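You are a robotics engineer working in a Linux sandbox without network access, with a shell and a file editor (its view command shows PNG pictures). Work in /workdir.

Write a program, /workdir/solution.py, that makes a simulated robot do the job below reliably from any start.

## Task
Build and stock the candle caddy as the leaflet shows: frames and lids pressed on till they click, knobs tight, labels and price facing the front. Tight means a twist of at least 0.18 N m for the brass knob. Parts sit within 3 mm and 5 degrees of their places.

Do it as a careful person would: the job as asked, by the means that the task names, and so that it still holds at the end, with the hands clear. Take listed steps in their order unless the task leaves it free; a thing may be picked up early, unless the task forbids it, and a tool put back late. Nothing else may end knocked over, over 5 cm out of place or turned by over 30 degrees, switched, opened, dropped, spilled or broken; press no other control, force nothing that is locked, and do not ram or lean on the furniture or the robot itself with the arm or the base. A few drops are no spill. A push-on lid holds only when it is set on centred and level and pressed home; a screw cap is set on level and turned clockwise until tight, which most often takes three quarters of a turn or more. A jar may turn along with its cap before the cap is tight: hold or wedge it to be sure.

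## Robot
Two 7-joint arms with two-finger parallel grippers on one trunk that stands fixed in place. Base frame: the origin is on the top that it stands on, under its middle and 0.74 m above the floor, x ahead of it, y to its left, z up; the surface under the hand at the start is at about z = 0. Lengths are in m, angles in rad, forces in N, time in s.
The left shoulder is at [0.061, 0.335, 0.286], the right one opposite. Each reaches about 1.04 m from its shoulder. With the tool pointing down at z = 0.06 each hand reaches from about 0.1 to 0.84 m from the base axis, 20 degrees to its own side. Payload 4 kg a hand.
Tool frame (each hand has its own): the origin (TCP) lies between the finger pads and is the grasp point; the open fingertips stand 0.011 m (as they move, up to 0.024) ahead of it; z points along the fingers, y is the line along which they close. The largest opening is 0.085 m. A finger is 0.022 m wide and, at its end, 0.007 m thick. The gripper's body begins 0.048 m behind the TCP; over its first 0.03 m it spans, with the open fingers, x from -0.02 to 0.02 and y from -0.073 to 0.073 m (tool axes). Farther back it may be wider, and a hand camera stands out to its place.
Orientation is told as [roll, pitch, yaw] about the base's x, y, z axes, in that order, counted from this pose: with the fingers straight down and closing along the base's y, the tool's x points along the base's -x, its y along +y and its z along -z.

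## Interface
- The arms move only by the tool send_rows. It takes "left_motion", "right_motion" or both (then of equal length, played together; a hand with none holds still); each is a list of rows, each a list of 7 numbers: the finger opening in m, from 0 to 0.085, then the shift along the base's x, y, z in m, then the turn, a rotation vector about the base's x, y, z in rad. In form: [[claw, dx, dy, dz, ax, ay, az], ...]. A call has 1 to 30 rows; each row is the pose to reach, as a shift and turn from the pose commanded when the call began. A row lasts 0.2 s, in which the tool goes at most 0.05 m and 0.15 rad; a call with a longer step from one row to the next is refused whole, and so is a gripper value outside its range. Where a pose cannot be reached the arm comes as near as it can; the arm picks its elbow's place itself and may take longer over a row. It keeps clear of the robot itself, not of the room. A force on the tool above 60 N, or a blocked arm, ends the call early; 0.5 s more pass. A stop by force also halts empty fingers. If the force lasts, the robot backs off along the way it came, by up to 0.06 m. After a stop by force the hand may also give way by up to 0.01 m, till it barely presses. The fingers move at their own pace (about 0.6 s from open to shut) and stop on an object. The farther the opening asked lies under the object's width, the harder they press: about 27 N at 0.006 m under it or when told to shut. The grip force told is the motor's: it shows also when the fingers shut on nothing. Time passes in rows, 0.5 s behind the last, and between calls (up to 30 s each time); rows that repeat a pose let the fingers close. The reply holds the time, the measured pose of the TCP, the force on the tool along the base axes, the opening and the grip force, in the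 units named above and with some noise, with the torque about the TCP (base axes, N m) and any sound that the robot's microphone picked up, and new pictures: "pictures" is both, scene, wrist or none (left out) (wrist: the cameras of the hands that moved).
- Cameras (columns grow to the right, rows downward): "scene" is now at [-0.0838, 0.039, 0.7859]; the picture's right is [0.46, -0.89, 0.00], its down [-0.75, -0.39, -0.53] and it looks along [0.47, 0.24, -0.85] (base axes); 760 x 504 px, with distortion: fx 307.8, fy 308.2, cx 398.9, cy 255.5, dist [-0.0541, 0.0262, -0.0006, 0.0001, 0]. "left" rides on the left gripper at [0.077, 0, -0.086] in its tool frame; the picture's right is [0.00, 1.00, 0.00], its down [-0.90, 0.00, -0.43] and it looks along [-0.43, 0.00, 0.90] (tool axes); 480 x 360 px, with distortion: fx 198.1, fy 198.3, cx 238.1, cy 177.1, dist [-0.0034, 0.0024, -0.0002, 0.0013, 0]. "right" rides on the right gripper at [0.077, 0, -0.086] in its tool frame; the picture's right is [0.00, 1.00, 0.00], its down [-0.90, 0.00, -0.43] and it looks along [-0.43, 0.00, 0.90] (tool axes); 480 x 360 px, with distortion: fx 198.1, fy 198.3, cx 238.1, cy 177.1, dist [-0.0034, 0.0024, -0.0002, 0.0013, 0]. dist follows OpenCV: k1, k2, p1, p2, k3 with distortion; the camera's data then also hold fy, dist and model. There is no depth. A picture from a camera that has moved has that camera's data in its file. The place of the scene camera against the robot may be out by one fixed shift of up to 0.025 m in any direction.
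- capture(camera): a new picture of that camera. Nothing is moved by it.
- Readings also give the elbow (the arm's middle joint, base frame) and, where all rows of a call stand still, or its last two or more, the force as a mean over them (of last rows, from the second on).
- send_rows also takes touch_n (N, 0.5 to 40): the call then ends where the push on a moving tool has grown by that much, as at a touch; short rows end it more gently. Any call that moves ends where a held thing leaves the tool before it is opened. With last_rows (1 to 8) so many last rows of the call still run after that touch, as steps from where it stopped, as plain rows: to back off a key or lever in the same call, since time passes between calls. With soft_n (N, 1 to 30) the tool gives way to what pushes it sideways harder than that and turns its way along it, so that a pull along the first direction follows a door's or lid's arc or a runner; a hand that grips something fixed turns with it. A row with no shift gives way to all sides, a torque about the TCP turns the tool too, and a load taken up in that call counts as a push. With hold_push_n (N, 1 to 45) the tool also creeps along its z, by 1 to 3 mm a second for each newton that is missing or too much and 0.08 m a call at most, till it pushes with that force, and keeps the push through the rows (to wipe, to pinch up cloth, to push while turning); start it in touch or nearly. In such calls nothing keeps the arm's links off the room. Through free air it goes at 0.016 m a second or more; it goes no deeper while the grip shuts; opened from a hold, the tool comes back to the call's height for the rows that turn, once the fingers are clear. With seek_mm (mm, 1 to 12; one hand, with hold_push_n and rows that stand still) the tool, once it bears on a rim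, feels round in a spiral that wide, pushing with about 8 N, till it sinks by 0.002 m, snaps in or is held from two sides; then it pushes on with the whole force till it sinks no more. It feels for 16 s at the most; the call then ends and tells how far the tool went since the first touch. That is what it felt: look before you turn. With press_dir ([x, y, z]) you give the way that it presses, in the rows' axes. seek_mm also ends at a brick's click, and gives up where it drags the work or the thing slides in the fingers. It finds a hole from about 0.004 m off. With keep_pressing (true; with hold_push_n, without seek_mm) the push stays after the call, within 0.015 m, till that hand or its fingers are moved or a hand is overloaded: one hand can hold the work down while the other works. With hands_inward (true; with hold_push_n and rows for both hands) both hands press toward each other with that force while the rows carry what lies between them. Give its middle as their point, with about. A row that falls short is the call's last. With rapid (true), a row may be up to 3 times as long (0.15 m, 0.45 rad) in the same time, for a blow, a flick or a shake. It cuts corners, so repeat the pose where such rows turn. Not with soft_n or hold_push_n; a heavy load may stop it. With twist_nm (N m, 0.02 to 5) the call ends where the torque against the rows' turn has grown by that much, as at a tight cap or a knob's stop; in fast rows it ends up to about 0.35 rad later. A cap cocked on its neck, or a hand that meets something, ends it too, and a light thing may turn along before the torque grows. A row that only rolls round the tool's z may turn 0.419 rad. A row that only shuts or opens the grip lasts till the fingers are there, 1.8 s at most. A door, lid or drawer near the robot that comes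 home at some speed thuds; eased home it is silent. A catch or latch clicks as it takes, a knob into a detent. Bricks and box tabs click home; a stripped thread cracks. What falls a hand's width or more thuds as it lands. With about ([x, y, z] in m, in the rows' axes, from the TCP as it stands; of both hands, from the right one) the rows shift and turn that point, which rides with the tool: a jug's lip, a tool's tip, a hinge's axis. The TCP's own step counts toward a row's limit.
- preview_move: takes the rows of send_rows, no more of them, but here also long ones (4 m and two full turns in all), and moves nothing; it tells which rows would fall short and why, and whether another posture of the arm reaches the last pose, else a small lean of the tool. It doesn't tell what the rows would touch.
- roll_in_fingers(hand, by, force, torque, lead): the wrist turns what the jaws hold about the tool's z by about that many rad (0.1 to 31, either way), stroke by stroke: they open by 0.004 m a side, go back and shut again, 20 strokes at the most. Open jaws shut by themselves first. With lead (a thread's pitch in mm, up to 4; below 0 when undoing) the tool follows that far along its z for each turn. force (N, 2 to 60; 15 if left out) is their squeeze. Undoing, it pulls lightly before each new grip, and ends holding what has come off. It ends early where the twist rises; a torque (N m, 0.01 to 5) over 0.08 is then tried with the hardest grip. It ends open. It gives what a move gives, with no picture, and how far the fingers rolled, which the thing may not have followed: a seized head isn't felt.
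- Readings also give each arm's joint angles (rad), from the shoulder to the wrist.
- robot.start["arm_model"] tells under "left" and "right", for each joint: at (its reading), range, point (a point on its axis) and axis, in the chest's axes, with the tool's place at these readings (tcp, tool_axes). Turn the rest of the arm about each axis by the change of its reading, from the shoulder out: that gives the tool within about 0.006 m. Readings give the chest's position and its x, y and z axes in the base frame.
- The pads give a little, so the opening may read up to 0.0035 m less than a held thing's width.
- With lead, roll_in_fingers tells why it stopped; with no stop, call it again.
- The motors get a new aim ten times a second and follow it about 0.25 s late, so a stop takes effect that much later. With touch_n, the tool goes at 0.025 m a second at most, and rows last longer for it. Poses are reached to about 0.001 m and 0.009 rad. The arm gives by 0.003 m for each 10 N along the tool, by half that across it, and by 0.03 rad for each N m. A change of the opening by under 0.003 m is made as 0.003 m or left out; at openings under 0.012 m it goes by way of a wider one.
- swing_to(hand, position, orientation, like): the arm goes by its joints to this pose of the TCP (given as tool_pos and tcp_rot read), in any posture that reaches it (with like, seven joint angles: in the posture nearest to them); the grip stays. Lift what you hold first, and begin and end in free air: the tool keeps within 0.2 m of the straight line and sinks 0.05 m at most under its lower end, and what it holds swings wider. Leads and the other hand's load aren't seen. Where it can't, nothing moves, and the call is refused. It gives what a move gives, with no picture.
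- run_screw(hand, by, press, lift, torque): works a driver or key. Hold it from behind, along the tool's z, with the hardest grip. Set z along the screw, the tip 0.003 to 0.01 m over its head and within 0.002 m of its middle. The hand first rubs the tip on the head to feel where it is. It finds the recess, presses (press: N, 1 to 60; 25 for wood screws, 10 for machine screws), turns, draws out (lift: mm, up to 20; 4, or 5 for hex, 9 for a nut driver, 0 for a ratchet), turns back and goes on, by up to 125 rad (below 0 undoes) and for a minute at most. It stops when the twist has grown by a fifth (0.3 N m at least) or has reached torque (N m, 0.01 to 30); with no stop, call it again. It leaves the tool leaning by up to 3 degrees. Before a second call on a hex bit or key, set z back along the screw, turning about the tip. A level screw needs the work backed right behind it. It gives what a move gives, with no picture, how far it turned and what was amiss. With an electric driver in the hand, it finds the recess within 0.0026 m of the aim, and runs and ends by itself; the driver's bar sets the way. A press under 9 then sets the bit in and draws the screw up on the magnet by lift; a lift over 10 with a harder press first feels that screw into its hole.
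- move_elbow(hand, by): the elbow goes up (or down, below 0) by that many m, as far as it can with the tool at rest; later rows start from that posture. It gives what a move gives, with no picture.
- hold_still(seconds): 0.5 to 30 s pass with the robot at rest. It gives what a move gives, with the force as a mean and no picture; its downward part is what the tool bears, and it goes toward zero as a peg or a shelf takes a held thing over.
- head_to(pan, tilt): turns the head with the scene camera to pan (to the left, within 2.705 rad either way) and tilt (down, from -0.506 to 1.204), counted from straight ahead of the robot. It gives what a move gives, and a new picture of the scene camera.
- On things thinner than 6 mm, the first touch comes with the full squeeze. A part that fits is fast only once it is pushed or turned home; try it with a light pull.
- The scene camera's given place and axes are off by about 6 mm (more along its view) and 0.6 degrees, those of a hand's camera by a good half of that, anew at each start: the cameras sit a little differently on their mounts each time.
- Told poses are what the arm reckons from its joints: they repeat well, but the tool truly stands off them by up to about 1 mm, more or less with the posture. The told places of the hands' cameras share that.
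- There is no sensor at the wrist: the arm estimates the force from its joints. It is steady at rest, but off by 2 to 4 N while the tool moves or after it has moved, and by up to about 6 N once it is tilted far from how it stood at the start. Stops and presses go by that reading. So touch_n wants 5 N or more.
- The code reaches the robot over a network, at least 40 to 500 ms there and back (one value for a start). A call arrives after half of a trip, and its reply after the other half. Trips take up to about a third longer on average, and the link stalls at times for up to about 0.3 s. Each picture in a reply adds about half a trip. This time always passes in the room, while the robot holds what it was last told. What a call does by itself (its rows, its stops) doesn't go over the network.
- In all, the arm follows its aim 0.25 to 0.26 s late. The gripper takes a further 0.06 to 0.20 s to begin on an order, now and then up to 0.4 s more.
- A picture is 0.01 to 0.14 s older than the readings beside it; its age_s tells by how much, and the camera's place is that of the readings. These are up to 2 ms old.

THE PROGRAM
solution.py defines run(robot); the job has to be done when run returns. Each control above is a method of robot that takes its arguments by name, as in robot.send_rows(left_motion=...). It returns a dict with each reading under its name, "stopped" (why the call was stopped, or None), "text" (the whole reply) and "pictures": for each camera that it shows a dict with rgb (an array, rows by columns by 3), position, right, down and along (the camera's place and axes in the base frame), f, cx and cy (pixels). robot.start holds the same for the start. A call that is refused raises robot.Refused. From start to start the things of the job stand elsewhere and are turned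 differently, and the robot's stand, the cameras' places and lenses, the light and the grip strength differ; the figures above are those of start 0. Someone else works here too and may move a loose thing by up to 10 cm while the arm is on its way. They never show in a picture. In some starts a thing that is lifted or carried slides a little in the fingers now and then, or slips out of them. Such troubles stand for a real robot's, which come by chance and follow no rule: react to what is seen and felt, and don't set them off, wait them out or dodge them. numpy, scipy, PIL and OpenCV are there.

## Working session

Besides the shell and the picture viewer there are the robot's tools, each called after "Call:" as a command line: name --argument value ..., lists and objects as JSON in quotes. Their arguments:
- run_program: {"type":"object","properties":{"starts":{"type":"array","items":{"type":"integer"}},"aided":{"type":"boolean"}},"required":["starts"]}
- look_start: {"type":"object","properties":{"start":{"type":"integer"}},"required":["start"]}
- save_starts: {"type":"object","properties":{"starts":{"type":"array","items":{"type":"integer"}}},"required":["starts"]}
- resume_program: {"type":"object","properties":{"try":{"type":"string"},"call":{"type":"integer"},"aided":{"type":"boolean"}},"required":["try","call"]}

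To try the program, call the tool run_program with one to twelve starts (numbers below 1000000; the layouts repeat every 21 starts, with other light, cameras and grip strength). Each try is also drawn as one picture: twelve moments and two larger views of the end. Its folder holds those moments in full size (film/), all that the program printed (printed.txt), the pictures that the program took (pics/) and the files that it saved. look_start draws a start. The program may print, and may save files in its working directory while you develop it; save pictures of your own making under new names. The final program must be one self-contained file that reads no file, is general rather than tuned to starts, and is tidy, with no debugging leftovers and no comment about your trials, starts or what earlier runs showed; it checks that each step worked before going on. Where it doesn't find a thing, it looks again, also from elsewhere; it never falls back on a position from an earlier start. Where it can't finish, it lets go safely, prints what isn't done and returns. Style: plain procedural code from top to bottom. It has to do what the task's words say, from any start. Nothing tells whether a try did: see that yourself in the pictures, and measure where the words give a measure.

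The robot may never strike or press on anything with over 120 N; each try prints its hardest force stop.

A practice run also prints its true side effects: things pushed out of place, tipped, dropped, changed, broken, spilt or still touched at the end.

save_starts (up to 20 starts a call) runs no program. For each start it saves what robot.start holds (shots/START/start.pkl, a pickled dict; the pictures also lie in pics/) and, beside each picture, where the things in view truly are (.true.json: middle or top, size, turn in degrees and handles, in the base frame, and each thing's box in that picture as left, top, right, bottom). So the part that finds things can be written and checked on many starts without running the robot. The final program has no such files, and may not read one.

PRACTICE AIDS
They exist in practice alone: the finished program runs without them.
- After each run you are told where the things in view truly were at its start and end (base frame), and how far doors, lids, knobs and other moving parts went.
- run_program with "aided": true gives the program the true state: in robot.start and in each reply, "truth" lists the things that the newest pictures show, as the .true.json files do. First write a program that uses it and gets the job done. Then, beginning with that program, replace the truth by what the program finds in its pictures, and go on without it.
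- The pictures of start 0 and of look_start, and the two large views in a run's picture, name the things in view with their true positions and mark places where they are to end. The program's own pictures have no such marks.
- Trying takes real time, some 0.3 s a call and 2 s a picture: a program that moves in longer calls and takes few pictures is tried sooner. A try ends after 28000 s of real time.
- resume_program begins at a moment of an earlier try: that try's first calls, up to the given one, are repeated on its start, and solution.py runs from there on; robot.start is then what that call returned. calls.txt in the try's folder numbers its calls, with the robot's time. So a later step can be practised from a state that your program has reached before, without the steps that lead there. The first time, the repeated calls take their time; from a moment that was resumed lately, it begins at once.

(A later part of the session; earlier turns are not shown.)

```bash
cd /workdir; cat src/10_head* src/20_solids* src/22_parts* src/30_arms*
```

```text
"""Builds and stocks the candle caddy."""
from collections import namedtuple
from itertools import chain, islice, product

import cv2
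import numpy as np
from numpy.linalg import inv as inverse
from scipy.ndimage import gaussian_filter1d
from scipy.spatial.transform import Rotation

PI = np.pi
DOWN = np.diag([-1.0, 1.0, -1.0])      # tool axes with the fingers straight down

# What the program knows while it runs; filled in by run().
state = {}


class Mishap(Exception):
    """Something went wrong; the step has to be begun again."""


# ---------------------------------------------------------------- geometry

def frame(at=(0, 0, 0), axes=np.eye(3)):
    pose = np.eye(4)
    pose[:3, :3], pose[:3, 3] = axes, at
    return pose


def turn(x=0.0, y=0.0, z=0.0):
    return Rotation.from_rotvec([x, y, z]).as_matrix()


def upright(x, y, z, yaw):
    return frame((x, y, z), turn(z=yaw))


def apply(pose, points):
    return np.asarray(points, float) @ pose[:3, :3].T + pose[:3, 3]


def yaw_of(pose):
    return np.arctan2(pose[1, 0] - pose[0, 1], pose[0, 0] + pose[1, 1])


def lean_of(pose):
    return np.arccos(np.clip(pose[2, 2], -1, 1))


def is_tipped(*poses):
    return max(lean_of(pose) for pose in poses) > 0.3


def wrap(angle):
    return (angle + PI) % (2 * PI) - PI


def unit(vector):
    return vector / np.linalg.norm(vector, axis=-1, keepdims=True)


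def turn_between(a, b):
    """Rotation vector, in base axes, that takes the axes of pose a to those of pose b."""
    return Rotation.from_matrix(b[:3, :3] @ a[:3, :3].T).as_rotvec()


def distance(a, b):
    return np.linalg.norm(a[:3, 3] - b[:3, 3])


def difference(a, b):
    """The distance between two poses, or their turn as the way of a point 0.1 m out, whichever is more."""
    return max(distance(a, b), 0.1 * np.linalg.norm(turn_between(a, b)))


def apart(a, b):
    """The level distance between two poses."""
    return np.linalg.norm(a[:2, 3] - b[:2, 3])


def shifted(pose, by):
    return frame(pose[:3, 3] + by, pose[:3, :3])


def above(pose, height):
    return shifted(pose, (0, 0, height))


def around(count):
    return np.arange(count) * 2 * PI / count


# ---------------------------------------------------------------- shapes of the parts

# Colours as shares of the table's colour. Nothing is measured against "unknown".
PAINTS = {"table": (1.0, 1.0, 1.0), "iron": (0.29, 0.28, 0.27), "hole": (0.08, 0.08, 0.08),
          "oak": (0.88, 0.72, 0.48), "walnut": (0.52, 0.35, 0.28), "brass": (0.72, 0.52, 0.1),
          "brown": (0.33, 0.22, 0.13), "green": (0.24, 0.32, 0.23), "wax": (0.6, 0.55, 0.45),
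          "label": (0.92, 0.9, 0.84), "steel": (0.6, 0.6, 0.6), "slate": (0.17, 0.17, 0.17),
          "unknown": (0.0, 0.0, 0.0)}
PAINT_INDEX = {name: i for i, name in enumerate(PAINTS)}
COLOURS = np.array(list(PAINTS.values()))


def block(x, y, z, paint):
    """A box given by its three ranges."""
    ranges = np.array([x, y, z], float)
    return {"pose": frame(ranges.mean(1)), "half": np.abs(ranges[:, 1] - ranges[:, 0]) / 2,
            "round": False, "bore": 0.0, "paint": PAINT_INDEX[paint]}


def rod(a, b, radius, paint, bore=0.0):
    """A cylinder from a to b, a tube if it has a bore."""
    a, b = np.array(a, float), np.array(b, float)
    z = unit(b - a)
    x = unit(np.cross((0, 1, 0) if abs(z[1]) < 0.9 else (1, 0, 0), z))
    return {"pose": frame((a + b) / 2, np.column_stack([x, np.cross(z, x), z])),
            "half": np.array([radius, radius, np.linalg.norm(b - a) / 2]),
            "round": True, "bore": bore, "paint": PAINT_INDEX[paint]}


def disc(x, y, z, radius, paint, bore=0.0):
    return rod((x, y, z[0]), (x, y, z[1]), radius, paint, bore)



def fence(half_x, half_y, foot, top):
    """A rail on balusters round a tray."""
    solids = []
    for side in (-1, 1):
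        solids += [rod((-half_x, side * half_y, top), (half_x, side * half_y, top), 0.0018, "iron"),
                   rod((side * half_x, -half_y, top), (side * half_x, half_y, top), 0.0018, "iron")]
        solids += [disc(x, side * half_y, (foot, top), 0.0008, "iron") for x in np.linspace(-half_x, half_x, 9)]
    return solids


def jar(colour):
    """A candle; its glossy side mirrors the table, so only rim and wax show their edges."""
    return [disc(0, 0, (0.0476, 0.0625), 0.0235, colour, bore=0.0204), disc(0, 0, (0, 0.0484), 0.0205, "wax"),
            disc(0, 0, (0, 0.0612), 0.0236, "unknown", bore=0.0233)]


def label(colour):
    """A candle's label and the glass round it: skins that reach by an arc to either side of the front."""
    return [dict(disc(0, 0, (0.022, 0.0525), 0.0238, "label"), arc=0.762),
            dict(disc(0, 0, (0.008, 0.0605), 0.0237, colour), arc=1.15)]


# Each part stands on z = 0 of its own frame. The caddy's length is x, and its front faces -y.
SIDES = (-1, 1)
POST_X, POST_Y = 0.145, 0.042
SHAPES = {
    "base": [block((-0.14, 0.14), (-0.05, 0.05), (0.010, 0.0117), "iron"),
             block((-0.0358, 0.0358), (-0.064, -0.05), (0.004, 0.018), "iron"),
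             block((-0.0315, 0.0315), (-0.0606, -0.0546), (0.0179, 0.01805), "hole")]
    + fence(0.128, 0.047, 0.0117, 0.0347)
    + [block((i * 0.138, i * 0.152), (-0.05, 0.05), (0, 0.011), "iron") for i in SIDES]
    + [disc(i * POST_X, j * POST_Y, (0.011, 0.036), 0.0062, "iron") for i in SIDES for j in SIDES]
    + [disc(i * POST_X, j * POST_Y, (0.0359, 0.03605), 0.0032, "hole") for i in SIDES for j in SIDES],
    "tier": [block((-0.1403, 0.1403), (-0.029, 0.029), (0, 0.003), "iron")]
    + fence(0.1206, 0.028, 0.003, 0.025)
    + [block((i * 0.1497, i * 0.158), (-0.029, 0.029), (0, 0.003), "iron") for i in SIDES]
    + [block((i * 0.13, i * 0.155), (j * 0.0097, j * 0.0288), (0, 0.003), "iron") for i in SIDES for j in SIDES],
    "frame": [block((-0.003, 0.003), (-0.008, 0.008), (0.1155, 0.2225), "iron"),
              block((-0.006, 0.006), (-0.029, 0.029), (0.110, 0.1157), "iron"),
              disc(0, 0, (0.2225, 0.25), 0.003, "steel")]
    + [disc(0, j * POST_Y, (0, 0.057), 0.0026, "iron") for j in SIDES]
    + [disc(0, j * POST_Y, (0.022, 0.0257), 0.0056, "iron") for j in SIDES]
    + [rod((0, j * POST_Y, 0.057), (0, j * 0.0225, 0.110), 0.0026, "iron") for j in SIDES],
    "bar": [block((-0.163, 0.163), (-0.0109, 0.0109), (0, 0.0158), "walnut")]
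    + [disc(i * POST_X, 0, (0.0157, 0.01585), 0.0049, "hole") for i in SIDES],
    "brown candle": jar("brown"),
    "green candle": jar("green"),
    "lid": [disc(0, 0, (0.007, 0.0158), 0.0245, "oak"), disc(0, 0, (0.0158, 0.017), 0.0233, "oak"),
            disc(0, 0, (0, 0.007), 0.019, "unknown")],
    "knob": [disc(0, 0, (0, 0.019), 0.0125, "brass"), disc(0, 0, (0.019, 0.024), 0.0083, "brass")],
    "sign": [block((-0.03, 0.03), (-0.002, 0.002), (0, 0.0346), "oak"),
             block((-0.03, 0.03), (-0.0021, -0.002), (0, 0.0346), "slate")],
    "stand": [block((-0.0398, 0.0398), (-0.0198, 0.0198), (0, 0.0176), "oak")],
    "rack": [block((-0.073, 0.073), (-0.06, 0.06), (0, 0.028), "oak")],
}


def family(kind):
    return kind.split()[-1]


def is_round(kind):
    return all(solid["round"] for solid in SHAPES[kind])


def tip_of(gap):
    """How far the fingertips stand ahead of the tool point."""
    return 0.011 + 0.013 * (1 - min(gap / 0.085, 1) ** 2.3)


def hand_solids(gap):
    """Fingers, linkage, body, wrist and camera, in the tool's frame."""
    tip, inner = tip_of(gap), gap / 2
    solids = [disc(0, 0, (-0.15, -0.078), 0.04, "unknown"), disc(0, 0, (-0.35, -0.14), 0.047, "unknown"),
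              block((-0.02, 0.02), (-0.064 - gap / 9, 0.064 + gap / 9), (-0.1, -0.048), "unknown"),
              block((0.03, 0.1), (-0.05, 0.05), (-0.14, -0.09), "unknown")]
    for side in SIDES:
        solids += [block((-0.011, 0.011), (side * inner, side * (inner + 0.008)), (tip - 0.02, tip), "unknown"),
                   block((-0.012, 0.012), (side * inner, side * (inner + 0.015)), (tip - 0.04, tip - 0.018), "unknown"),
                   block((-0.02, 0.02), (side * (inner - 0.004), side * (inner + 0.03)), (-0.05, tip - 0.038), "unknown")]
    return solids


def surface_points(solids, spacing=0.007):
    """Points spread over the surfaces of solids."""
    clouds = []
    for solid in solids:
        half = solid["half"]
        grid = np.stack(np.meshgrid(*(np.linspace(-1, 1, int(2 * h / spacing) + 2) for h in half)), -1).reshape(-1, 3)
        grid = grid[np.abs(grid).max(1) == 1]
        if solid["round"]:
            grid[:, :2] *= np.abs(grid[:, :2]).max(1, keepdims=True) / (np.hypot(grid[:, :1], grid[:, 1:2]) + 1e-9)
        clouds.append(apply(solid["pose"], grid * half))
    cloud = np.vstack(clouds)
    return cloud[np.unique(np.round(cloud / 0.003), axis=0, return_index=True)[1]]


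def bounds_of(points):
    return block(*zip(points.min(0), points.max(0)), "unknown")


def gaps_to(solids, points):
    """How far each point lies from the nearest of some solids; below zero inside one."""
    gaps = np.full(len(points), np.inf)
    for solid in solids:
        local = np.abs(apply(inverse(solid["pose"]), points))
        if solid["round"]:
            beyond = np.column_stack([np.hypot(local[:, 0], local[:, 1]), local[:, 2]]) - solid["half"][1:]
        else:
            beyond = local - solid["half"]
        gaps = np.minimum(gaps, np.linalg.norm(np.maximum(beyond, 0), axis=1) + np.minimum(beyond.max(1), 0))
    return gaps


SURFACES = {kind: surface_points(solids) for kind, solids in SHAPES.items()}
BOUNDS = {kind: bounds_of(points) for kind, points in SURFACES.items()}


def middle_of(kind, pose):
    return frame((pose @ BOUNDS[kind]["pose"])[:3, 3])


def resting(kind, axes):
    """The pose of a part that rests on the table with its axes turned so, and its middle over the origin."""
    points = SURFACES[kind] @ axes.T
    return frame((*-(points.min(0) + points.max(0))[:2] / 2, -points[:, 2].min()), axes)

# ---------------------------------------------------------------- moving the arms

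HANDS = ("left", "right")
MIRROR = {"left": 1, "right": -1}
UPPER_ARM, FOREARM, WRIST_TO_TOOL = 0.42, 0.314, 0.31
OPEN = 0.085
CLEAR_HEIGHT = 0.38                    # a hand this high passes over everything on the table
WALL = -0.37                           # hands and elbows stay to the left of this
TOUCH = 6
ROWS = 21                              # in one call


def call(control, **arguments):
    """Uses one of the robot's controls and keeps its readings."""
    try:
        reply = getattr(state["robot"], control)(**arguments)
    except state["robot"].Refused as refusal:
        raise Mishap(f"{control} was refused: {refusal}") from None
    state["readings"].update(reply)
    state["heard"] += str(reply.get("heard", ""))
    load = state["load"]
    if load:
        put(load["thing"], tool(load["hand"]) @ load["held"])
    return reply


def put(thing, pose):
    """Notes a thing's new pose; what stands in or on it goes along."""
    for other in state["things"]:
        if other["support"] is thing:
            put(other, pose @ inverse(thing["pose"]) @ other["pose"])
    thing["pose"] = pose


def other_hand(hand):
    return HANDS[hand == "left"]


def reading(hand, name):
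    return np.array(state["readings"][hand + "_" + name], float)


def tool(hand):
    return frame(reading(hand, "tool_pos"), Rotation.from_euler("xyz", reading(hand, "tcp_rot")).as_matrix() @ DOWN)


def pointing(at, heading, lean=0.0):
    """A tool pose with the camera on the side of heading; the hand leans to that side by lean."""
    return frame(at, turn(z=heading + PI) @ turn(y=-lean) @ DOWN)


def heading_of(pose):
    return np.arctan2(pose[1, 0], pose[0, 0])


def wrist_of(hand, pose):
    """Where the wrist is at a tool pose, counted from the shoulder."""
    return pose[:3, 3] - WRIST_TO_TOOL * pose[:3, 2] - state["shoulder"][hand]


def barred(hand, pose):
    """Whether a pose brings the hand too near the wall or the other arm, or lies where it has been held up."""
    points = apply(pose, [(0, 0, -0.08), (0, 0, -WRIST_TO_TOOL), (0.07, 0, -0.1)])
    room = np.linalg.norm((points - state["shoulder"][other_hand(hand)])[:, :2], axis=1)
    return points[:, 1].min() < WALL or (room < (0.135, 0.135, 0.11)).any() or any(
        hand == which and distance(pose, stop) < 0.03 and np.linalg.norm(turn_between(pose, stop)) < 0.15
        for which, stop in state["stops"])


def posture(hand, pose):
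    """The joint angles for a tool pose with the elbow up, or None if that is out of easy reach."""
    wrist = wrist_of(hand, pose)
    reach = np.linalg.norm(wrist)
    if not 0.255 < reach < 0.712 or barred(hand, pose):
        return None
    bearing = np.arctan2(wrist[1], wrist[0])
    elbow = np.arccos((reach ** 2 - UPPER_ARM ** 2 - FOREARM ** 2) / (2 * UPPER_ARM * FOREARM))
    slope = np.arccos(wrist[2] / reach) + np.arccos((reach ** 2 + FOREARM ** 2 - UPPER_ARM ** 2) / (2 * reach * FOREARM))
    local = (turn(z=bearing) @ turn(y=slope)).T @ pose[:3, :3]
    twist, bend = np.arctan2(local[1, 2], local[0, 2]), np.arccos(local[2, 2])
    roll = np.arctan2(-local[2, 1], local[2, 0])
    if not (0.25 < bend < 1.95 and abs(roll) < 2.85 and abs(twist) < PI / 2):
        return None
    bent = turn(z=bearing) @ turn(y=slope - elbow) @ (0, 0, UPPER_ARM)
    if state["shoulder"][hand][1] + bent[1] < WALL:
        return None
    if wrist[2] < 0.1:
        links = [rod((0, 0, 0), bent, 0.095, "unknown"), rod(bent, wrist, 0.085, "unknown")]
        if gaps_to(links, state["tall"] - state["shoulder"][hand]).min(initial=1) < 0:
            return None
    return np.array([-MIRROR[hand] * bearing, slope - elbow, 0, elbow, MIRROR[hand] * twist, bend, MIRROR[hand] * roll])


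def cramped(hand):
    """Whether an arm has wound itself so far out of its easy posture that a joint would soon be at its end."""
    easy = posture(hand, tool(hand))
    return easy is None or (np.abs(reading(hand, "joint angles") - easy)[[0, 2, 6]] > (1.7, 2, 1)).any()


def play(hand, poses, **options):
    """Sends the tool through poses, one row each. Returns why it stopped, if it did, and by how far it fell short."""
    aim = state["aim"][hand]
    rows = [[float(v) for v in (state["gap"][hand], *(pose[:3, 3] - aim[:3, 3]), *turn_between(aim, pose))]
            for pose in poses]
    stopped = call("send_rows", **{hand + "_motion": rows}, **options)["stopped"]
    now = tool(hand)
    state["aim"][hand] = now if stopped or difference(now, poses[-1]) > 0.0015 else poses[-1]
    return stopped, difference(now, poses[-1])


def back_out(hand, poses):
    """Takes a hand that has been held up among some poses a little way back through them, and bars that place."""
    reached = int(np.argmin([difference(tool(hand), pose) for pose in poses]))
    if not cramped(hand):
        state["stops"].append((hand, poses[min(reached + 1, len(poses) - 1)]))
    way = poses[max(0, reached - 5):max(1, reached)][::-1]
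    play(hand, (line(tool(hand), way[0]) + way[1:])[:ROWS])


def follow(hand, poses, gap=None, slack=0.02, **options):
    """Moves the tool through poses. Returns whether a touch ended the move."""
    state["gap"][hand], start = state["gap"][hand] if gap is None else gap, state["aim"][hand]
    for first in range(0, len(poses), ROWS):
        stopped, miss = play(hand, poses[first:first + ROWS], **options)
        if state["load"] and not holding():
            raise Mishap(f"the {state['load']['thing']['kind']} has slipped out")
        if stopped and "touch_n" in options and "blocked" not in stopped:
            return True
        if (stopped or miss > slack) and "hold_push_n" not in options:
            back_out(hand, [start] + poses[:first + ROWS])
            raise Mishap(stopped or f"the {hand} hand fell short")
    return False


def load_of(hand):
    return state["load"] if state["load"] and state["load"]["hand"] == hand else None


def holding():
    load = state["load"]
    return bool(load) and reading(load["hand"], "finger_gap") > load["width"] - 0.004


def line(start, goal, step=0.04):
    """Poses on the straight way from start to goal."""
    rotation = turn_between(start, goal)
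    count = int(max(distance(start, goal) / step, np.linalg.norm(rotation) / 0.13)) + 1
    return [frame(start[:3, 3] + share * (goal[:3, 3] - start[:3, 3]), turn(*(share * rotation)) @ start[:3, :3])
            for share in np.arange(1, count + 1) / count]


def glide(hand, goal, step=0.04, **options):
    return follow(hand, line(state["aim"][hand], goal, step), **options)


def settle(hand, goal, within, point=(0, 0, 0)):
    """Trims what the arm misses goal by, as it shows at a point that rides with the tool."""
    for _ in range(3):
        miss, twist = apply(goal, point) - apply(tool(hand), point), turn_between(tool(hand), goal)
        twist *= np.linalg.norm(twist) > 0.007
        if np.linalg.norm(miss[:2]) < within and not twist.any():
            break
        aim = state["aim"][hand]
        axes = turn(*(0.8 * twist)) @ aim[:3, :3]
        glide(hand, frame(apply(aim, point) + 0.8 * miss - axes @ point, axes))


def lower(hand, goal, **options):
    """Goes level to above goal and then down to it."""
    aim = state["aim"][hand]
    over = above(goal, max(0, aim[2, 3] - goal[2, 3]))
    return follow(hand, line(aim, over) + line(over, goal, 0.02), **options)


def rise(hand, by):
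    glide(hand, above(state["aim"][hand], by), 0.02)


def set_gap(hand, gap):
    """Opens or shuts the fingers; returns the opening that they come to."""
    follow(hand, [state["aim"][hand]], gap)
    return float(reading(hand, "finger_gap"))


def polar(hand, pose):
    """Radius, bearing and height of a tool pose round its shoulder, and its roll, pitch and yaw."""
    x, y, _ = pose[:3, 3] - state["shoulder"][hand]
    angles = Rotation.from_matrix(pose[:3, :3] @ DOWN).as_euler("xyz")
    joints = posture(hand, pose)
    roll = (reading(hand, "joint angles") if joints is None else joints)[6] * MIRROR[hand]
    middle = np.arctan2(y, x) - PI - roll
    return np.array([np.hypot(x, y), np.arctan2(y, x), pose[2, 3], *angles[:2], middle + wrap(angles[2] - middle)])


def pose_at(hand, corner):
    radius, bearing, height, *angles = corner
    at = state["shoulder"][hand][:2] + radius * np.array([np.cos(bearing), np.sin(bearing)])
    return frame((*at, height), Rotation.from_euler("xyz", angles).as_matrix() @ DOWN)


def arc(hand, corners):
    """Poses along a path given by polar corners."""
    poses = []
    for a, b in zip(corners, corners[1:]):
        length = np.linalg.norm((b - a)[:3] * (1, max(a[0], b[0]), 1))
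        count = int(np.ceil(max(length / 0.04, np.linalg.norm((b - a)[3:]) / 0.12) - 0.01))
        poses += [pose_at(hand, corner) for corner in np.linspace(a, b, count + 1)[1:]]
    return poses


def rests_on(thing, other):
    """Whether a thing is the other, or stands in or on it."""
    return thing is not None and (thing is other or rests_on(thing["support"], other))


def obstacles(but=None):
    """Points on the fixtures and on all things but one and what that carries."""
    return np.vstack([state["fixtures"]] + [apply(thing["pose"], SURFACES[thing["kind"]])
                                            for thing in state["things"] if not rests_on(thing, but)])


def corners_of(solids):
    return np.vstack([apply(solid["pose"], CORNERS * solid["half"]) for solid in solids])


def over_table(solids, pose):
    return apply(pose, corners_of(solids))[:, 2].min()


def clearance(solids, pose, points):
    """The room between points and solids that ride on a tool at pose."""
    local, corners = apply(inverse(pose), points), corners_of(solids)
    close = np.all((local > corners.min(0) - 0.05) & (local < corners.max(0) + 0.05), axis=1)
    return gaps_to(solids, local[close]).min(initial=0.05)


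def moving_solids(hand, load):
    """A hand and what it holds, in the tool's frame."""
    if not load:
        return hand_solids(state["gap"][hand])
    box = BOUNDS[load["thing"]["kind"]]
    return hand_solids(load["width"]) + [dict(box, pose=load["held"] @ box["pose"])]


def detours(a, b):
    """Corners between two polar ones: first plain ways up, round and down, then ways picked at random."""
    lowest = max(a[2], b[2])
    for margin in (0.03, 0.015):
        for height in np.arange(lowest, 0.56, 0.03):
            for most, least in ((1, 0), (0.52, 0.28), (0.42, 0.36), (0.3, 0.2)):
                yield margin, [np.r_[np.clip(end[0], least, most), end[1], height, end[3:]] for end in (a, b)]
    chance = np.random.default_rng(0)
    for _ in range(600):
        up, down = (end + chance.uniform(-1, 1, 6) * (0.08, 0.1, 0, 0, 0, 0) * chance.integers(2)
                    + (0, 0, chance.uniform(0, 0.25), 0, 0, 0) for end in (a, b))
        via = a + (b - a) * chance.uniform(size=6)
        via[[0, 2]] = chance.uniform(0.25, 0.62), lowest + chance.uniform(0, 0.2)
        yield 0.015, [up, via, down]


def route(hand, start, goal, load=None):
    """A clear way from start to goal for a hand and its load, or None."""
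    solids, points = moving_solids(hand, load), obstacles(load and load["thing"])
    a, b = polar(hand, start), polar(hand, goal)

    def room_at(pose):
        return min(clearance(solids, pose, points), over_table(solids, pose))

    rooms = [room_at(start), room_at(goal)]
    for margin, corners in detours(a, b):
        poses = arc(hand, [a, *corners, b])
        joints = [posture(hand, pose) for pose in poses[2:]]
        if any(angles is None for angles in joints) or np.abs(np.diff(joints, axis=0)).max(initial=0) > 1:
            continue
        if all(room_at(pose) > min([margin] + [
                room - 0.002 + 0.15 * apart(pose, end) for room, end in zip(rooms, (start, goal))]) for pose in poses):
            return poses or [goal]
    return None


def swing(hand, goal):
    """Lifts a hand clear and takes it by its joints to a high pose, with the elbow up."""
    aim = state["aim"][hand]
    if aim[2, 3] < CLEAR_HEIGHT - 0.01:
        now = polar(hand, aim)
        clear = pose_at(hand, np.r_[np.clip(now[0], 0.25, 0.45), now[1], CLEAR_HEIGHT, now[3:]])
        straight_up = line(aim, above(aim, CLEAR_HEIGHT - aim[2, 3]))
        follow(hand, route(hand, aim, clear, load_of(hand)) or straight_up, slack=np.inf)
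    stopped = call("swing_to", hand=hand, position=goal[:3, 3].tolist(), like=posture(hand, goal).tolist(),
                   orientation=Rotation.from_matrix(goal[:3, :3] @ DOWN).as_euler("xyz").tolist())["stopped"]
    state["aim"][hand] = tool(hand)
    if stopped:
        raise Mishap(stopped)


def park(hand):
    """Raises an arm out of the other's way."""
    if hand not in state["parked"]:
        bearing = 0.0 if hand == "right" else 1.0
        at = state["shoulder"][hand][:2] + 0.36 * np.array([np.cos(bearing), np.sin(bearing)])
        swing(hand, pointing((*at, 0.66), bearing, -0.6))
        state["parked"].add(hand)


def mind_elbow(hand):
    """Raises an elbow that has drifted aside; the farther the arm is stretched, the sooner."""
    wrist = wrist_of(hand, tool(hand))
    aside = (reading(hand, "elbow") - state["shoulder"][hand]) @ unit(np.cross(wrist, (0, 0, 1)))
    if abs(aside) > np.interp(np.linalg.norm(wrist), (0.55, 0.7), (0.14, 0.07)):
        call("move_elbow", hand=hand, by=0.2)


def set_out(hand, goal):
    """Returns a clear way to goal; the hand is swung above it first if it is parked, cramped or boxed in."""
    afresh = hand in state["parked"] or (cramped(hand) and not state["load"])
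    poses = None if afresh else route(hand, state["aim"][hand], goal, state["load"])
    if poses is None and (cramped(hand) or not state["load"]):
        end = polar(hand, goal)
        high = pose_at(hand, np.r_[np.clip(end[0], 0.3, 0.42), end[1], max(end[2], CLEAR_HEIGHT), 0, 0, end[5]])
        state["parked"].discard(hand)
        swing(hand, pointing(high[:3, 3], end[1]) if posture(hand, high) is None else high)
        poses = route(hand, state["aim"][hand], goal, state["load"])
    if poses is None:
        raise Mishap(f"the {hand} hand has no clear way")
    return poses


def travel(hand, goal, gap=None):
    """Takes a hand to goal, clear of everything, while the other is parked."""
    park(other_hand(hand))
    state["gap"][hand] = state["gap"][hand] if gap is None else gap
    poses, may_restart = set_out(hand, goal), not state["load"]
    while poses:
        stretched = any(np.linalg.norm(wrist_of(hand, pose)) > 0.62 for pose in poses[:ROWS])
        count = 7 if stretched else ROWS
        follow(hand, poses[:count])
        mind_elbow(hand)
        poses = poses[count:]
        if may_restart and cramped(hand):
            poses, may_restart = set_out(hand, goal), False
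```

```bash
cd /workdir; cat src/50_find* src/55_look* 
```

```text
# ---------------------------------------------------------------- finding things on the table

# Mean and spread of log brightness, log red/green and log green/blue, with the table as white.
TINTS = {"table": ((-0.15, 0.0, 0.01), (0.25, 0.03, 0.05)), "floor": ((-0.2, 0.03, 0.15), (0.2, 0.03, 0.05)),
         "iron": ((-1.35, 0.07, 0.1), (0.35, 0.05, 0.08)), "brown": ((-0.95, 0.22, 0.18), (0.35, 0.07, 0.09)),
         "green": ((-0.95, -0.1, 0.13), (0.35, 0.06, 0.09)), "oak": ((-0.4, 0.19, 0.33), (0.2, 0.045, 0.06)),
         "brass": ((-0.6, 0.23, 0.85), (0.35, 0.08, 0.25)), "wax": ((-0.42, 0.09, 0.18), (0.15, 0.025, 0.035))}
# How each kind looks from above: at which height it shows its outline, in which tints, and its least score.
LOOKS = {"base": (0.0109, ("iron",), 0.55), "tier": (0.002, ("iron",), 0.55), "bar": (0.012, ("brown",), 0.45),
         "rack": (0.026, ("oak",), 0.45), "stand": (0.015, ("oak",), 0.45), "lid": (0.015, ("oak",), 0.6),
         "knob": (0.014, ("brass",), 0.4), "candle": (0.045, ("brown", "green", "wax"), 0.43),
         "frame": (0.006, ("iron",), 0.3), "sign": (0.002, ("iron", "oak"), 0.3)}
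CELL = 0.004
GRID = np.stack(np.meshgrid(np.arange(0.0, 0.74, CELL), np.arange(-0.42, 0.86, CELL)), -1)
TABLE_TOP = (np.linalg.norm(GRID, axis=2) > 0.08) & (GRID[..., 0] < 0.66) & (GRID[..., 1] > WALL)


def tints_in(view):
    """For each pixel the odds of each tint, and whether the gripper and the things known in the view leave it free."""
    if "tints" not in view:
        rgb = cv2.GaussianBlur(view["rgb"], (0, 0), 0.6) + 0.02
        features = np.log(np.stack([rgb.mean(2), rgb[..., 0] / rgb[..., 1], rgb[..., 1] / rgb[..., 2]], -1))
        odds = {name: (1 + (((features - mean) / spread) ** 2).sum(2) / 6) ** -4.5 / np.prod(spread)
                for name, (mean, spread) in TINTS.items()}
        total = sum(odds.values()) + 1
        view["tints"] = {name: (odd / total).astype(np.float32) for name, odd in odds.items()}
        rows, columns = rgb.shape[:2]
        pixels = np.stack(np.meshgrid(np.arange(2, columns, 4), np.arange(2, rows, 4)), -1)
        free = np.isinf(cast(view, [(hand_solids(view["gap"]), view["tool"])] + view.get("known", []), pixels)[1])
        view["free"] = cv2.resize(cv2.erode(free.astype(np.float32), np.ones((3, 3))), (columns, rows))
    return view["tints"], view["free"]


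def share_at(views, tints, points):
    """The share of the tints at a 2-d array of points, as the views have it together, and how well each is seen."""
    total, weights = 0, 0
    for view in views:
        odds, free = tints_in(view)
        pixels, eye = project(view, points), view["camera"][:3, 3]
        weight = (sample(free, pixels) > 0.9) * in_picture(view, pixels, 2) * (
            eye[2] / np.linalg.norm(points - eye, axis=2)) ** 4
        total, weights = total + weight * sample(sum(odds[tint] for tint in tints), pixels), weights + weight
    return (total / (weights + 1e-6)).astype(np.float32), weights


def sightings(views, kind, axes=np.eye(3)):
    """Poses at which the views show the outline of a kind with its axes turned so, each with a score, the best first."""
    height, tints, _ = LOOKS[family(kind)]
    rest, radius = resting(kind, axes), np.linalg.norm(np.abs(axes[:2]) @ BOUNDS[kind]["half"])
    height = height if axes[2, 2] > 0.5 else middle_of(kind, rest)[2, 3]
    share, weights = share_at(views, tints, np.dstack([GRID, np.full(GRID.shape[:2], height)]))
    size = int((radius + 0.02) / CELL)
    x, y = np.meshgrid(*[CELL * np.arange(-size, size + 1)] * 2)
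    beyond = gaps_to(SHAPES[kind], apply(inverse(rest), np.dstack([x, y, 0 * x + height])).reshape(-1, 3))
    inside, band = np.clip(0.3 - beyond / CELL, 0, 1), (beyond > 0.004) & (beyond < 0.016)
    pattern = (inside / inside.sum() - band / band.sum()).reshape(x.shape)
    yaws = [0.0] if is_round(kind) and abs(axes[2, 2]) > 0.5 else around(int(2 * PI * radius / 0.008))
    scores = [cv2.filter2D(share, -1, cv2.warpAffine(
        pattern, cv2.getRotationMatrix2D((size, size), -np.degrees(yaw), 1), x.shape), borderType=cv2.BORDER_CONSTANT)
        for yaw in yaws]
    score, turned = np.max(scores, 0) * (weights > 0.02) * state["open"], np.argmax(scores, 0)
    peaks = np.argwhere((score > 0.15) & (score == cv2.dilate(score, np.ones((9, 9)))))
    found = [(score[i, j], upright(*GRID[i, j], 0, yaws[turned[i, j]]) @ rest) for i, j in peaks]
    return sorted(found, key=lambda sighting: -sighting[0])


def mean_share(views, tints, pose, x, y, z):
    """The share of the tints in a box, given by its ranges in a thing's frame."""
    points = np.stack(np.meshgrid(*(np.linspace(*span, 5) for span in (x, y, z))), -1).reshape(5, -1, 3)
    share, weights = share_at(views, tints, apply(pose, points))
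    return (share * weights).sum() / (weights.sum() + 1e-6)


def colour_fits(views, kind, pose):
    """Whether a candle at a pose has the colour of a kind."""
    green, brown = (mean_share(views, (tint,), pose, (-0.018, 0.018), (-0.018, 0.018), (0.005, 0.05))
                    for tint in ("green", "brown"))
    return family(kind) != "candle" or (green > 0.6 * brown) == (kind == "green candle")


def holder_in_front(views, pose):
    """The base's pose, turned so that its sign holder is where the views show it."""
    return max((pose @ frame((0, shift, 0), turn(z=flip)) for flip in (0, PI) for shift in (-0.004, 0, 0.004)),
               key=lambda p: mean_share(views, ("iron",), p, (-0.025, 0.025), (-0.062, -0.056), (0.01, 0.016))
               - mean_share(views, ("iron",), p, (-0.025, 0.025), (0.056, 0.062), (0.01, 0.016)) - apart(p, pose))


def taken(pose, things):
    """Whether one of the things stands at a place."""
    return any(gaps_to([BOUNDS[thing["kind"]]], apply(inverse(thing["pose"]), [(*pose[:2, 3], 0.01)])) < 0.008
               for thing in things)


def spot(views, kind, known):
    """The upright sightings of a kind that none of the known things explains, the best first."""
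    poses = [pose for score, pose in sightings(views, kind)
             if score > LOOKS[family(kind)][2] and not taken(pose, known) and colour_fits(views, kind, pose)]
    return [holder_in_front(views, pose) for pose in poses] if kind == "base" else poses


# ---------------------------------------------------------------- looking at things

ON_TABLE = {"base": 1, "tier": 1, "bar": 1, "rack": 1, "lid": 5, "stand": 1, "knob": 2,
            "green candle": 2, "brown candle": 3}
IN_HOLDERS = {"rack": [("frame", (x, 0, 0.006)) for x in (-0.045, 0.045)], "stand": [("sign", (0, 0, 0.006))]}
STANDING = (0.008, 0.008, FIXED, FIXED, FIXED, 0.1)
LEAST_AGREEMENT = 0.55
# The ways in which a dropped part may come to rest on the table.
UPRIGHT, ON_SIDE, ON_BEVEL, ON_HEAD = np.eye(3), turn(y=PI / 2), turn(y=2.34), turn(y=PI)
FALLS = {"candle": (UPRIGHT, ON_SIDE), "lid": (UPRIGHT, ON_SIDE, ON_HEAD), "frame": (ON_SIDE,),
         "knob": (UPRIGHT, ON_SIDE, ON_BEVEL, ON_HEAD), "sign": (turn(x=PI / 2), turn(x=-PI / 2)),
         "bar": (UPRIGHT, turn(x=PI / 2))}


def home_in(view, thing, spread, pivot=None):
    """Fits a thing to a view, if need be from several first guesses. Returns its pose, or None if it isn't there."""
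    if pivot is None:
        pivot = middle_of(thing["kind"], thing["pose"]) if is_tipped(thing["pose"]) else thing["pose"]
    levers = np.r_[1, 1, 1, [np.linalg.norm(BOUNDS[thing["kind"]]["half"])] * 3]
    steps = [share * np.r_[corner, 0, 0, 0] * spread for corner in CORNERS for share in (0.5, 1.2)]
    steps += [share * step for step in np.diag(spread) for share in (-1.7, -0.8, 0.8, 1.7)]
    guesses = [np.zeros(6)]
    for step in sorted(steps, key=lambda step: np.linalg.norm(step * levers)):
        if np.linalg.norm((guesses - step) * levers, axis=1).min() > 0.0028:
            guesses.append(step)
    results = []
    for guess in guesses:
        results.append(fit([view], thing, spread, pivot, guess))
        if results[-1][1] > 0.93 and results[-1][2] >= 15:
            break
    pose, agreement, count = max(results, key=lambda r: r[1] * min(r[2], 30) - 100 * distance(r[0], thing["pose"]))
    return pose if count >= 10 and agreement > (LEAST_AGREEMENT if count < 40 else 0.42) else None


def sight(view, thing, spread=STANDING, pivot=None):
    """Corrects a thing's pose by a view. If it isn't there, it counts as lost, or what it stands in does."""
    pose = home_in(view, thing, spread, pivot)
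    if pose is None:
        thing["lost"] = not thing.get("placed")
        next(other for other in state["things"] if rests_on(thing, other) and not other["support"])["lost"] = True
        raise Mishap(f"the {thing['kind']} is not where it was")
    put(thing, pose)


def viewpoints(hand, at, away, leans):
    """Clear tool poses, all round, from which a hand's camera sees a point."""
    target = np.array([0.077, 0, -0.086]) + away * np.array([-np.sin(0.35), 0, np.cos(0.35)])
    solids, points = moving_solids(hand, state["load"]), obstacles(state["load"] and state["load"]["thing"])
    poses = [pointing(at, heading, lean) @ frame(-target) for lean in leans for heading in around(16)]
    return [pose for pose in poses if posture(hand, pose) is not None and clearance(solids, pose, points) > 0.025]


def overviews(hand):
    """Takes views of the whole table, ring by ring, and yields all views so far after each ring."""
    views = []
    for radius, bearings in ((0.42, (1.1, 0.5, -0.1, -0.7, -1.25)), (0.27, (-1.0, -0.3, 0.4, 1.1)),
                             (0.54, (0.8, 0.2, -0.4, -1.0))):
        for bearing in bearings:
            bearing = bearing if hand == "left" else 0.7 - bearing / 2
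            at = state["shoulder"][hand][:2] + radius * np.array([np.cos(bearing), np.sin(bearing)])
            travel(hand, pointing((*at, 0.4), bearing, -0.12))
            views.append(take_view(hand))
        yield views


def survey():
    """Finds all parts, and notes what else the hands have to keep clear of."""
    for views in overviews("left"):
        found = []
        for kind, count in ON_TABLE.items():
            found += [{"kind": kind, "pose": pose, "support": None} for pose in spot(views, kind, found)[:count]]
        if len(found) == sum(ON_TABLE.values()):
            break
    else:
        raise Mishap("some parts are not to be seen")
    state["things"] = found + [{"kind": kind, "pose": holder["pose"] @ frame(at), "support": holder,
                                "holder": (holder, frame(at))}
                               for holder in found for kind, at in IN_HOLDERS.get(holder["kind"], [])]
    fence_off()


def fence_off():
    """Notes where there is surely table, and the leaflet, which leans back behind the parts beside the left arm."""
    points = np.vstack([apply(thing["pose"], SURFACES[thing["kind"]]) for thing in state["things"]])
    state["table"] = cv2.convexHull(points[:, :2].astype(np.float32))
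    foot = points[points[:, 1] > 0.42, 0].min(initial=0.3) - 0.005
    leaflet = [(x, y, min(0.27, 1.6 * (foot - x))) for x in np.arange(foot, -0.1, -0.007) for y in np.arange(0.39, 0.86, 0.01)]
    state["fixtures"] = np.vstack([state["fixtures"], leaflet])
    state["open"] = TABLE_TOP & ((GRID[..., 0] > foot - 0.03) | (GRID[..., 1] < 0.37))


def calibrate(hand, base):
    """Finds how a camera truly sits on its hand, from views of the base taken all round."""
    poses = [pose for side in SIDES
             for pose in viewpoints(hand, apply(base["pose"], (0.07 * side, 0, 0.025)), 0.24, (0, -0.4, 0.4))]
    chosen = poses[:1]
    while 0 < len(chosen) < 8:
        chosen.append(max(poses, key=lambda pose: min(np.linalg.norm((pose - other)[:3] * (1, 1, 3, 8))
                                                      for other in chosen)))
    views = []
    for pose in sorted(chosen, key=lambda pose: posture(hand, pose)[6]):
        travel(hand, pose)
        views.append(take_view(hand))
    places = [home_in(view, base, (0.008, 0.008, 0.004, 0.01, 0.01, 0.1)) for view in views]
    change, agreement = np.zeros(12), [0, 0]
    for reach in (2, 5, 3, 2) if sum(place is not None for place in places) >= 3 else ():
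        edges = [(view, find_edges(view, expected_edges(view, SHAPES["base"], place, surroundings(view, base)), reach))
                 for view, place in zip(views, places) if place is not None]

        def misfits(c):
            return [misses(view, some, base["pose"] @ nudge(c[6:]), SWELL, view["told"] @ nudge(c[:6]))[some["found"]]
                    for view, some in edges]

        for scale in (4, 1):
            change = solve(lambda c: np.concatenate(misfits(c)), change,
                           np.r_[[0.004] * 3, [0.008] * 3, 0.01, 0.01, FIXED, FIXED, FIXED, 0.1], scale * reach / 6, 400)
        agreement = [np.mean(np.abs(misfit) < 0.8) for misfit in misfits(change)]
        views = [dict(view, camera=view["told"] @ nudge(change[:6])) for view in views]
        places = [base["pose"] @ nudge(change[6:])] * len(views)
    if sorted(agreement)[1] < 0.7:
        base["lost"] = True
        raise Mishap(f"the {hand} camera's views of the base do not agree")
    state["mount"][hand] = nudge(change[:6])
    put(base, places[0])


def views_round(hand, at, away, leans):
    """Takes views of a point from three sides, and yields all views so far after each."""
    views, first = [], heading_of(tool(hand))
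    for side in (0, 2.1, -2.1):
        poses = viewpoints(hand, at, away, leans)
        poses = [pose for pose in poses if all(abs(wrap(heading_of(pose) - heading_of(view["tool"]))) > 0.6 for view in views)]
        if poses:
            travel(hand, min(poses, key=lambda pose: abs(wrap(heading_of(pose) - first - side))))
            views.append(take_view(hand))
            yield views


def mouth_on_top(views, candle):
    """The pose of a lying candle, turned so that its top is the end that the views show dark."""
    x, y = np.meshgrid(*[np.linspace(-0.013, 0.013, 7)] * 2)
    darker = 0
    for view, side in product(views, SIDES):
        colours, weights = colours_at(view, candle, np.dstack([x, y, 0 * x + 0.031 * (1 + side)]), np.array([0, 0, side]))
        darker += side * (weights * (0.26 - colours.mean(2))).sum()
    return candle["pose"] if darker > 0 else candle["pose"] @ frame((0, 0, 0.062), turn(x=PI))


def likely_rests(views, thing):
    """The ways in which the views suggest that a part may rest on the table, the likeliest first."""
    kind = thing["kind"]
    known = [(SHAPES[other["kind"]], other["pose"]) for other in state["things"] if not rests_on(other, thing)]
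    for view in views:
        view.setdefault("known", known)
    seen = [sighting for axes in FALLS[family(kind)] for sighting in sightings(views, kind, axes)[:3]]
    return [pose for score, pose in sorted(seen, key=lambda s: -s[0]) if score > 0.25 and colour_fits(views, kind, pose)]


def examine(hand, thing, guesses):
    """Looks closely at the first of some guesses how a part rests. Returns the pose that the views bear out, if any."""
    kind, results = thing["kind"], []
    place, away = middle_of(kind, guesses[0]), max(0.22, 2.6 * np.linalg.norm(BOUNDS[kind]["half"]))
    views = max(views_round(hand, place[:3, 3], away, (0.3, 0)), key=len, default=[])
    if not views:
        return None
    for guess in (guess for guess in guesses + likely_rests(views, thing) if apart(middle_of(kind, guess), place) < 0.03):
        middle, was = middle_of(kind, guess), thing["pose"]
        for yaw in around(1 if abs(guess[2, 2]) > 0.95 else 12 if is_round(kind) else 2):
            thing["pose"] = middle @ frame(axes=turn(z=yaw)) @ inverse(middle) @ guess
            results += [fit(views, thing, (0.008, 0.008, FIXED, FIXED, FIXED, 0.2), middle, np.r_[step, 0, 0, 0, 0])
                        for step in 0.005 * np.array([(0, 0), (1, 0), (-1, 0), (0, 1), (0, -1)])]
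        thing["pose"] = was
    pose, agreement, count = max(results, key=lambda result: result[1] ** 2 * result[2] ** 0.5)
    if family(kind) == "candle" and is_tipped(pose):       # gloss and shade blur its outline
        return mouth_on_top(views, dict(thing, pose=pose)) if agreement > 0.4 and count >= 50 else None
    return pose if agreement > 0.65 and count >= 25 else None


def search(hand, thing):
    """Finds a thing again that has been moved or dropped: first from close by, then from all over the table."""
    kind, was, tried = thing["kind"], thing["pose"], []
    known = [other for other in state["things"] if not rests_on(other, thing)]
    for views in chain(views_round(hand, (*middle_of(kind, was)[:2, 3], 0), 0.42, (0, -0.3)), overviews(hand)):
        pose = home_in(views[-1], thing, STANDING)
        if family(kind) in FALLS:
            guesses, pose = [pose] * (pose is not None) + likely_rests(views, thing), None
            for first, guess in enumerate(guesses):
                if pose is None and all(apart(middle_of(kind, guess), other) > 0.02 for other in tried):
                    tried.append(middle_of(kind, guess))
                    pose = examine(hand, thing, guesses[first:])
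        elif pose is None:
            places = [place @ frame(axes=turn(z=flip)) for place in spot(views, kind, known)[:1]
                      for flip in around(1 if kind == "base" else 2)]
            pose = min(places, key=lambda place: np.linalg.norm(turn_between(place, was)), default=None)
        if pose is not None:
            put(thing, pose)
            thing.update(lost=False, front=False, support=thing["support"] if distance(pose, was) < 0.005 else None)
            return
    raise Mishap(f"the {kind} is nowhere to be seen")


def colours_at(view, thing, points, normals):
    """The colours at a 2-d array of points on a thing, and how squarely the view shows each."""
    world, eye = apply(thing["pose"], points), view["camera"][:3, 3]
    pixels = project(view, world)
    depth = cast(view, [(SHAPES[thing["kind"]], thing["pose"])] + surroundings(view, thing), pixels)[1]
    shown = in_picture(view, pixels, 2) & (depth > np.linalg.norm(world - eye, axis=2) - 0.003)
    facing = (unit(eye - world) * (normals @ thing["pose"][:3, :3].T)).sum(2)
    return sample(view["rgb"], pixels) + 0.02, np.clip(facing - 0.15, 0, 1) * shown


def read_label(views, candle):
    """Turns a candle's pose so that its label faces -y. Returns whether the leaf on the label was measured."""
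    glass, middle, foot = (0.013, 0.016, 0.057, 0.059), np.linspace(0.035, 0.049, 8), (0.024, 0.026)
    angles, heights = np.meshgrid(around(180), np.r_[glass, middle, foot])
    normals = np.dstack([np.sin(angles), -np.cos(angles), np.zeros_like(angles)])
    paper = 0                          # above zero where the label's height is untinted, and lighter than the glass
    for view in views:
        colours, weights = colours_at(view, candle, 0.0235 * normals + heights[..., None] * (0, 0, 1), normals)
        redness, facing = np.log(colours[4:, :, 0] / colours[4:, :, 1]), weights[2:12].min(0)
        lighter = np.log(colours[4:12, :, 0].mean(0) / colours[:4, :, 0].mean(0))
        likeness = np.minimum((lighter - 0.13) / 0.08, (0.14 - np.abs(redness).min(0)) / 0.04)
        paper = paper + np.clip(likeness, -1, 1) * np.minimum(facing, 0.1)
    off = np.abs(wrap(angles[0][:, None] - angles[0]))
    direction = angles[0, np.argmax((paper * (np.clip(8 * (0.82 - off), 0, 1) + 0.05 * np.cos(off))).sum(1))]
    redness, shown, measured = redness[:8].mean(0), facing > 0, False
    for _ in range(3):
        off = wrap(angles[0] - direction)
        leaf, flanks = np.abs(off) < 0.4, (np.abs(np.abs(off) - 0.53) < 0.13) & shown
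        if not flanks.any() or not shown[np.abs(off) < 0.3].all() or np.median(paper[flanks]) <= 0:
            break
        excess = np.maximum(redness - np.median(redness[flanks]) - 0.04, 0) * leaf
        measured = excess.max() > 0.08
        if measured:
            direction += (excess * off).sum() / excess.sum()
    if measured or not candle.get("front"):
        candle["pose"] = candle["pose"] @ frame(axes=turn(z=direction))
    return measured


def read_price(views, sign):
    """Turns the sign's pose so that its slate face is at -y. Returns whether a face was seen."""
    x, z = np.meshgrid(np.linspace(-0.025, 0.025, 15), np.linspace(0.016, 0.03, 6))
    for side in SIDES:
        normals = np.dstack([0 * x, side + 0 * x, 0 * x])
        colours, weights = colours_at(views[-1], sign, np.dstack([x, 0.002 * side + 0 * x, z]), normals)
        if (weights > 0.1).mean() > 0.5:
            red, _, blue = np.median(colours[weights > 0.1], axis=0)
            if (red / blue < 1.35) != (side < 0):
                sign["pose"] = sign["pose"] @ frame(axes=turn(z=PI))
            return True
    return False


def find_front(hand, thing):
    """Looks at a candle or the sign from its likeliest front till that is known. Returns whether it is."""
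    read = read_price if thing["kind"] == "sign" else read_label
    poses, views = viewpoints(hand, apply(thing["pose"], (0, 0, 0.035)), 0.21, (0.2, -0.1, -0.4)), []
    while poses and len(views) < 5:
        pose = min(poses, key=lambda pose: abs(wrap(heading_of(pose) - yaw_of(thing["pose"]) + PI / 2))
                   - 0.6 * (pose[:2, 2] @ -pose[:2, 0]))
        poses = [other for other in poses if abs(wrap(heading_of(other) - heading_of(pose))) > 0.3]
        travel(hand, pose)
        views.append(take_view(hand))
        sight(views[-1], thing)
        if read(views, thing):
            return True
    return False
```

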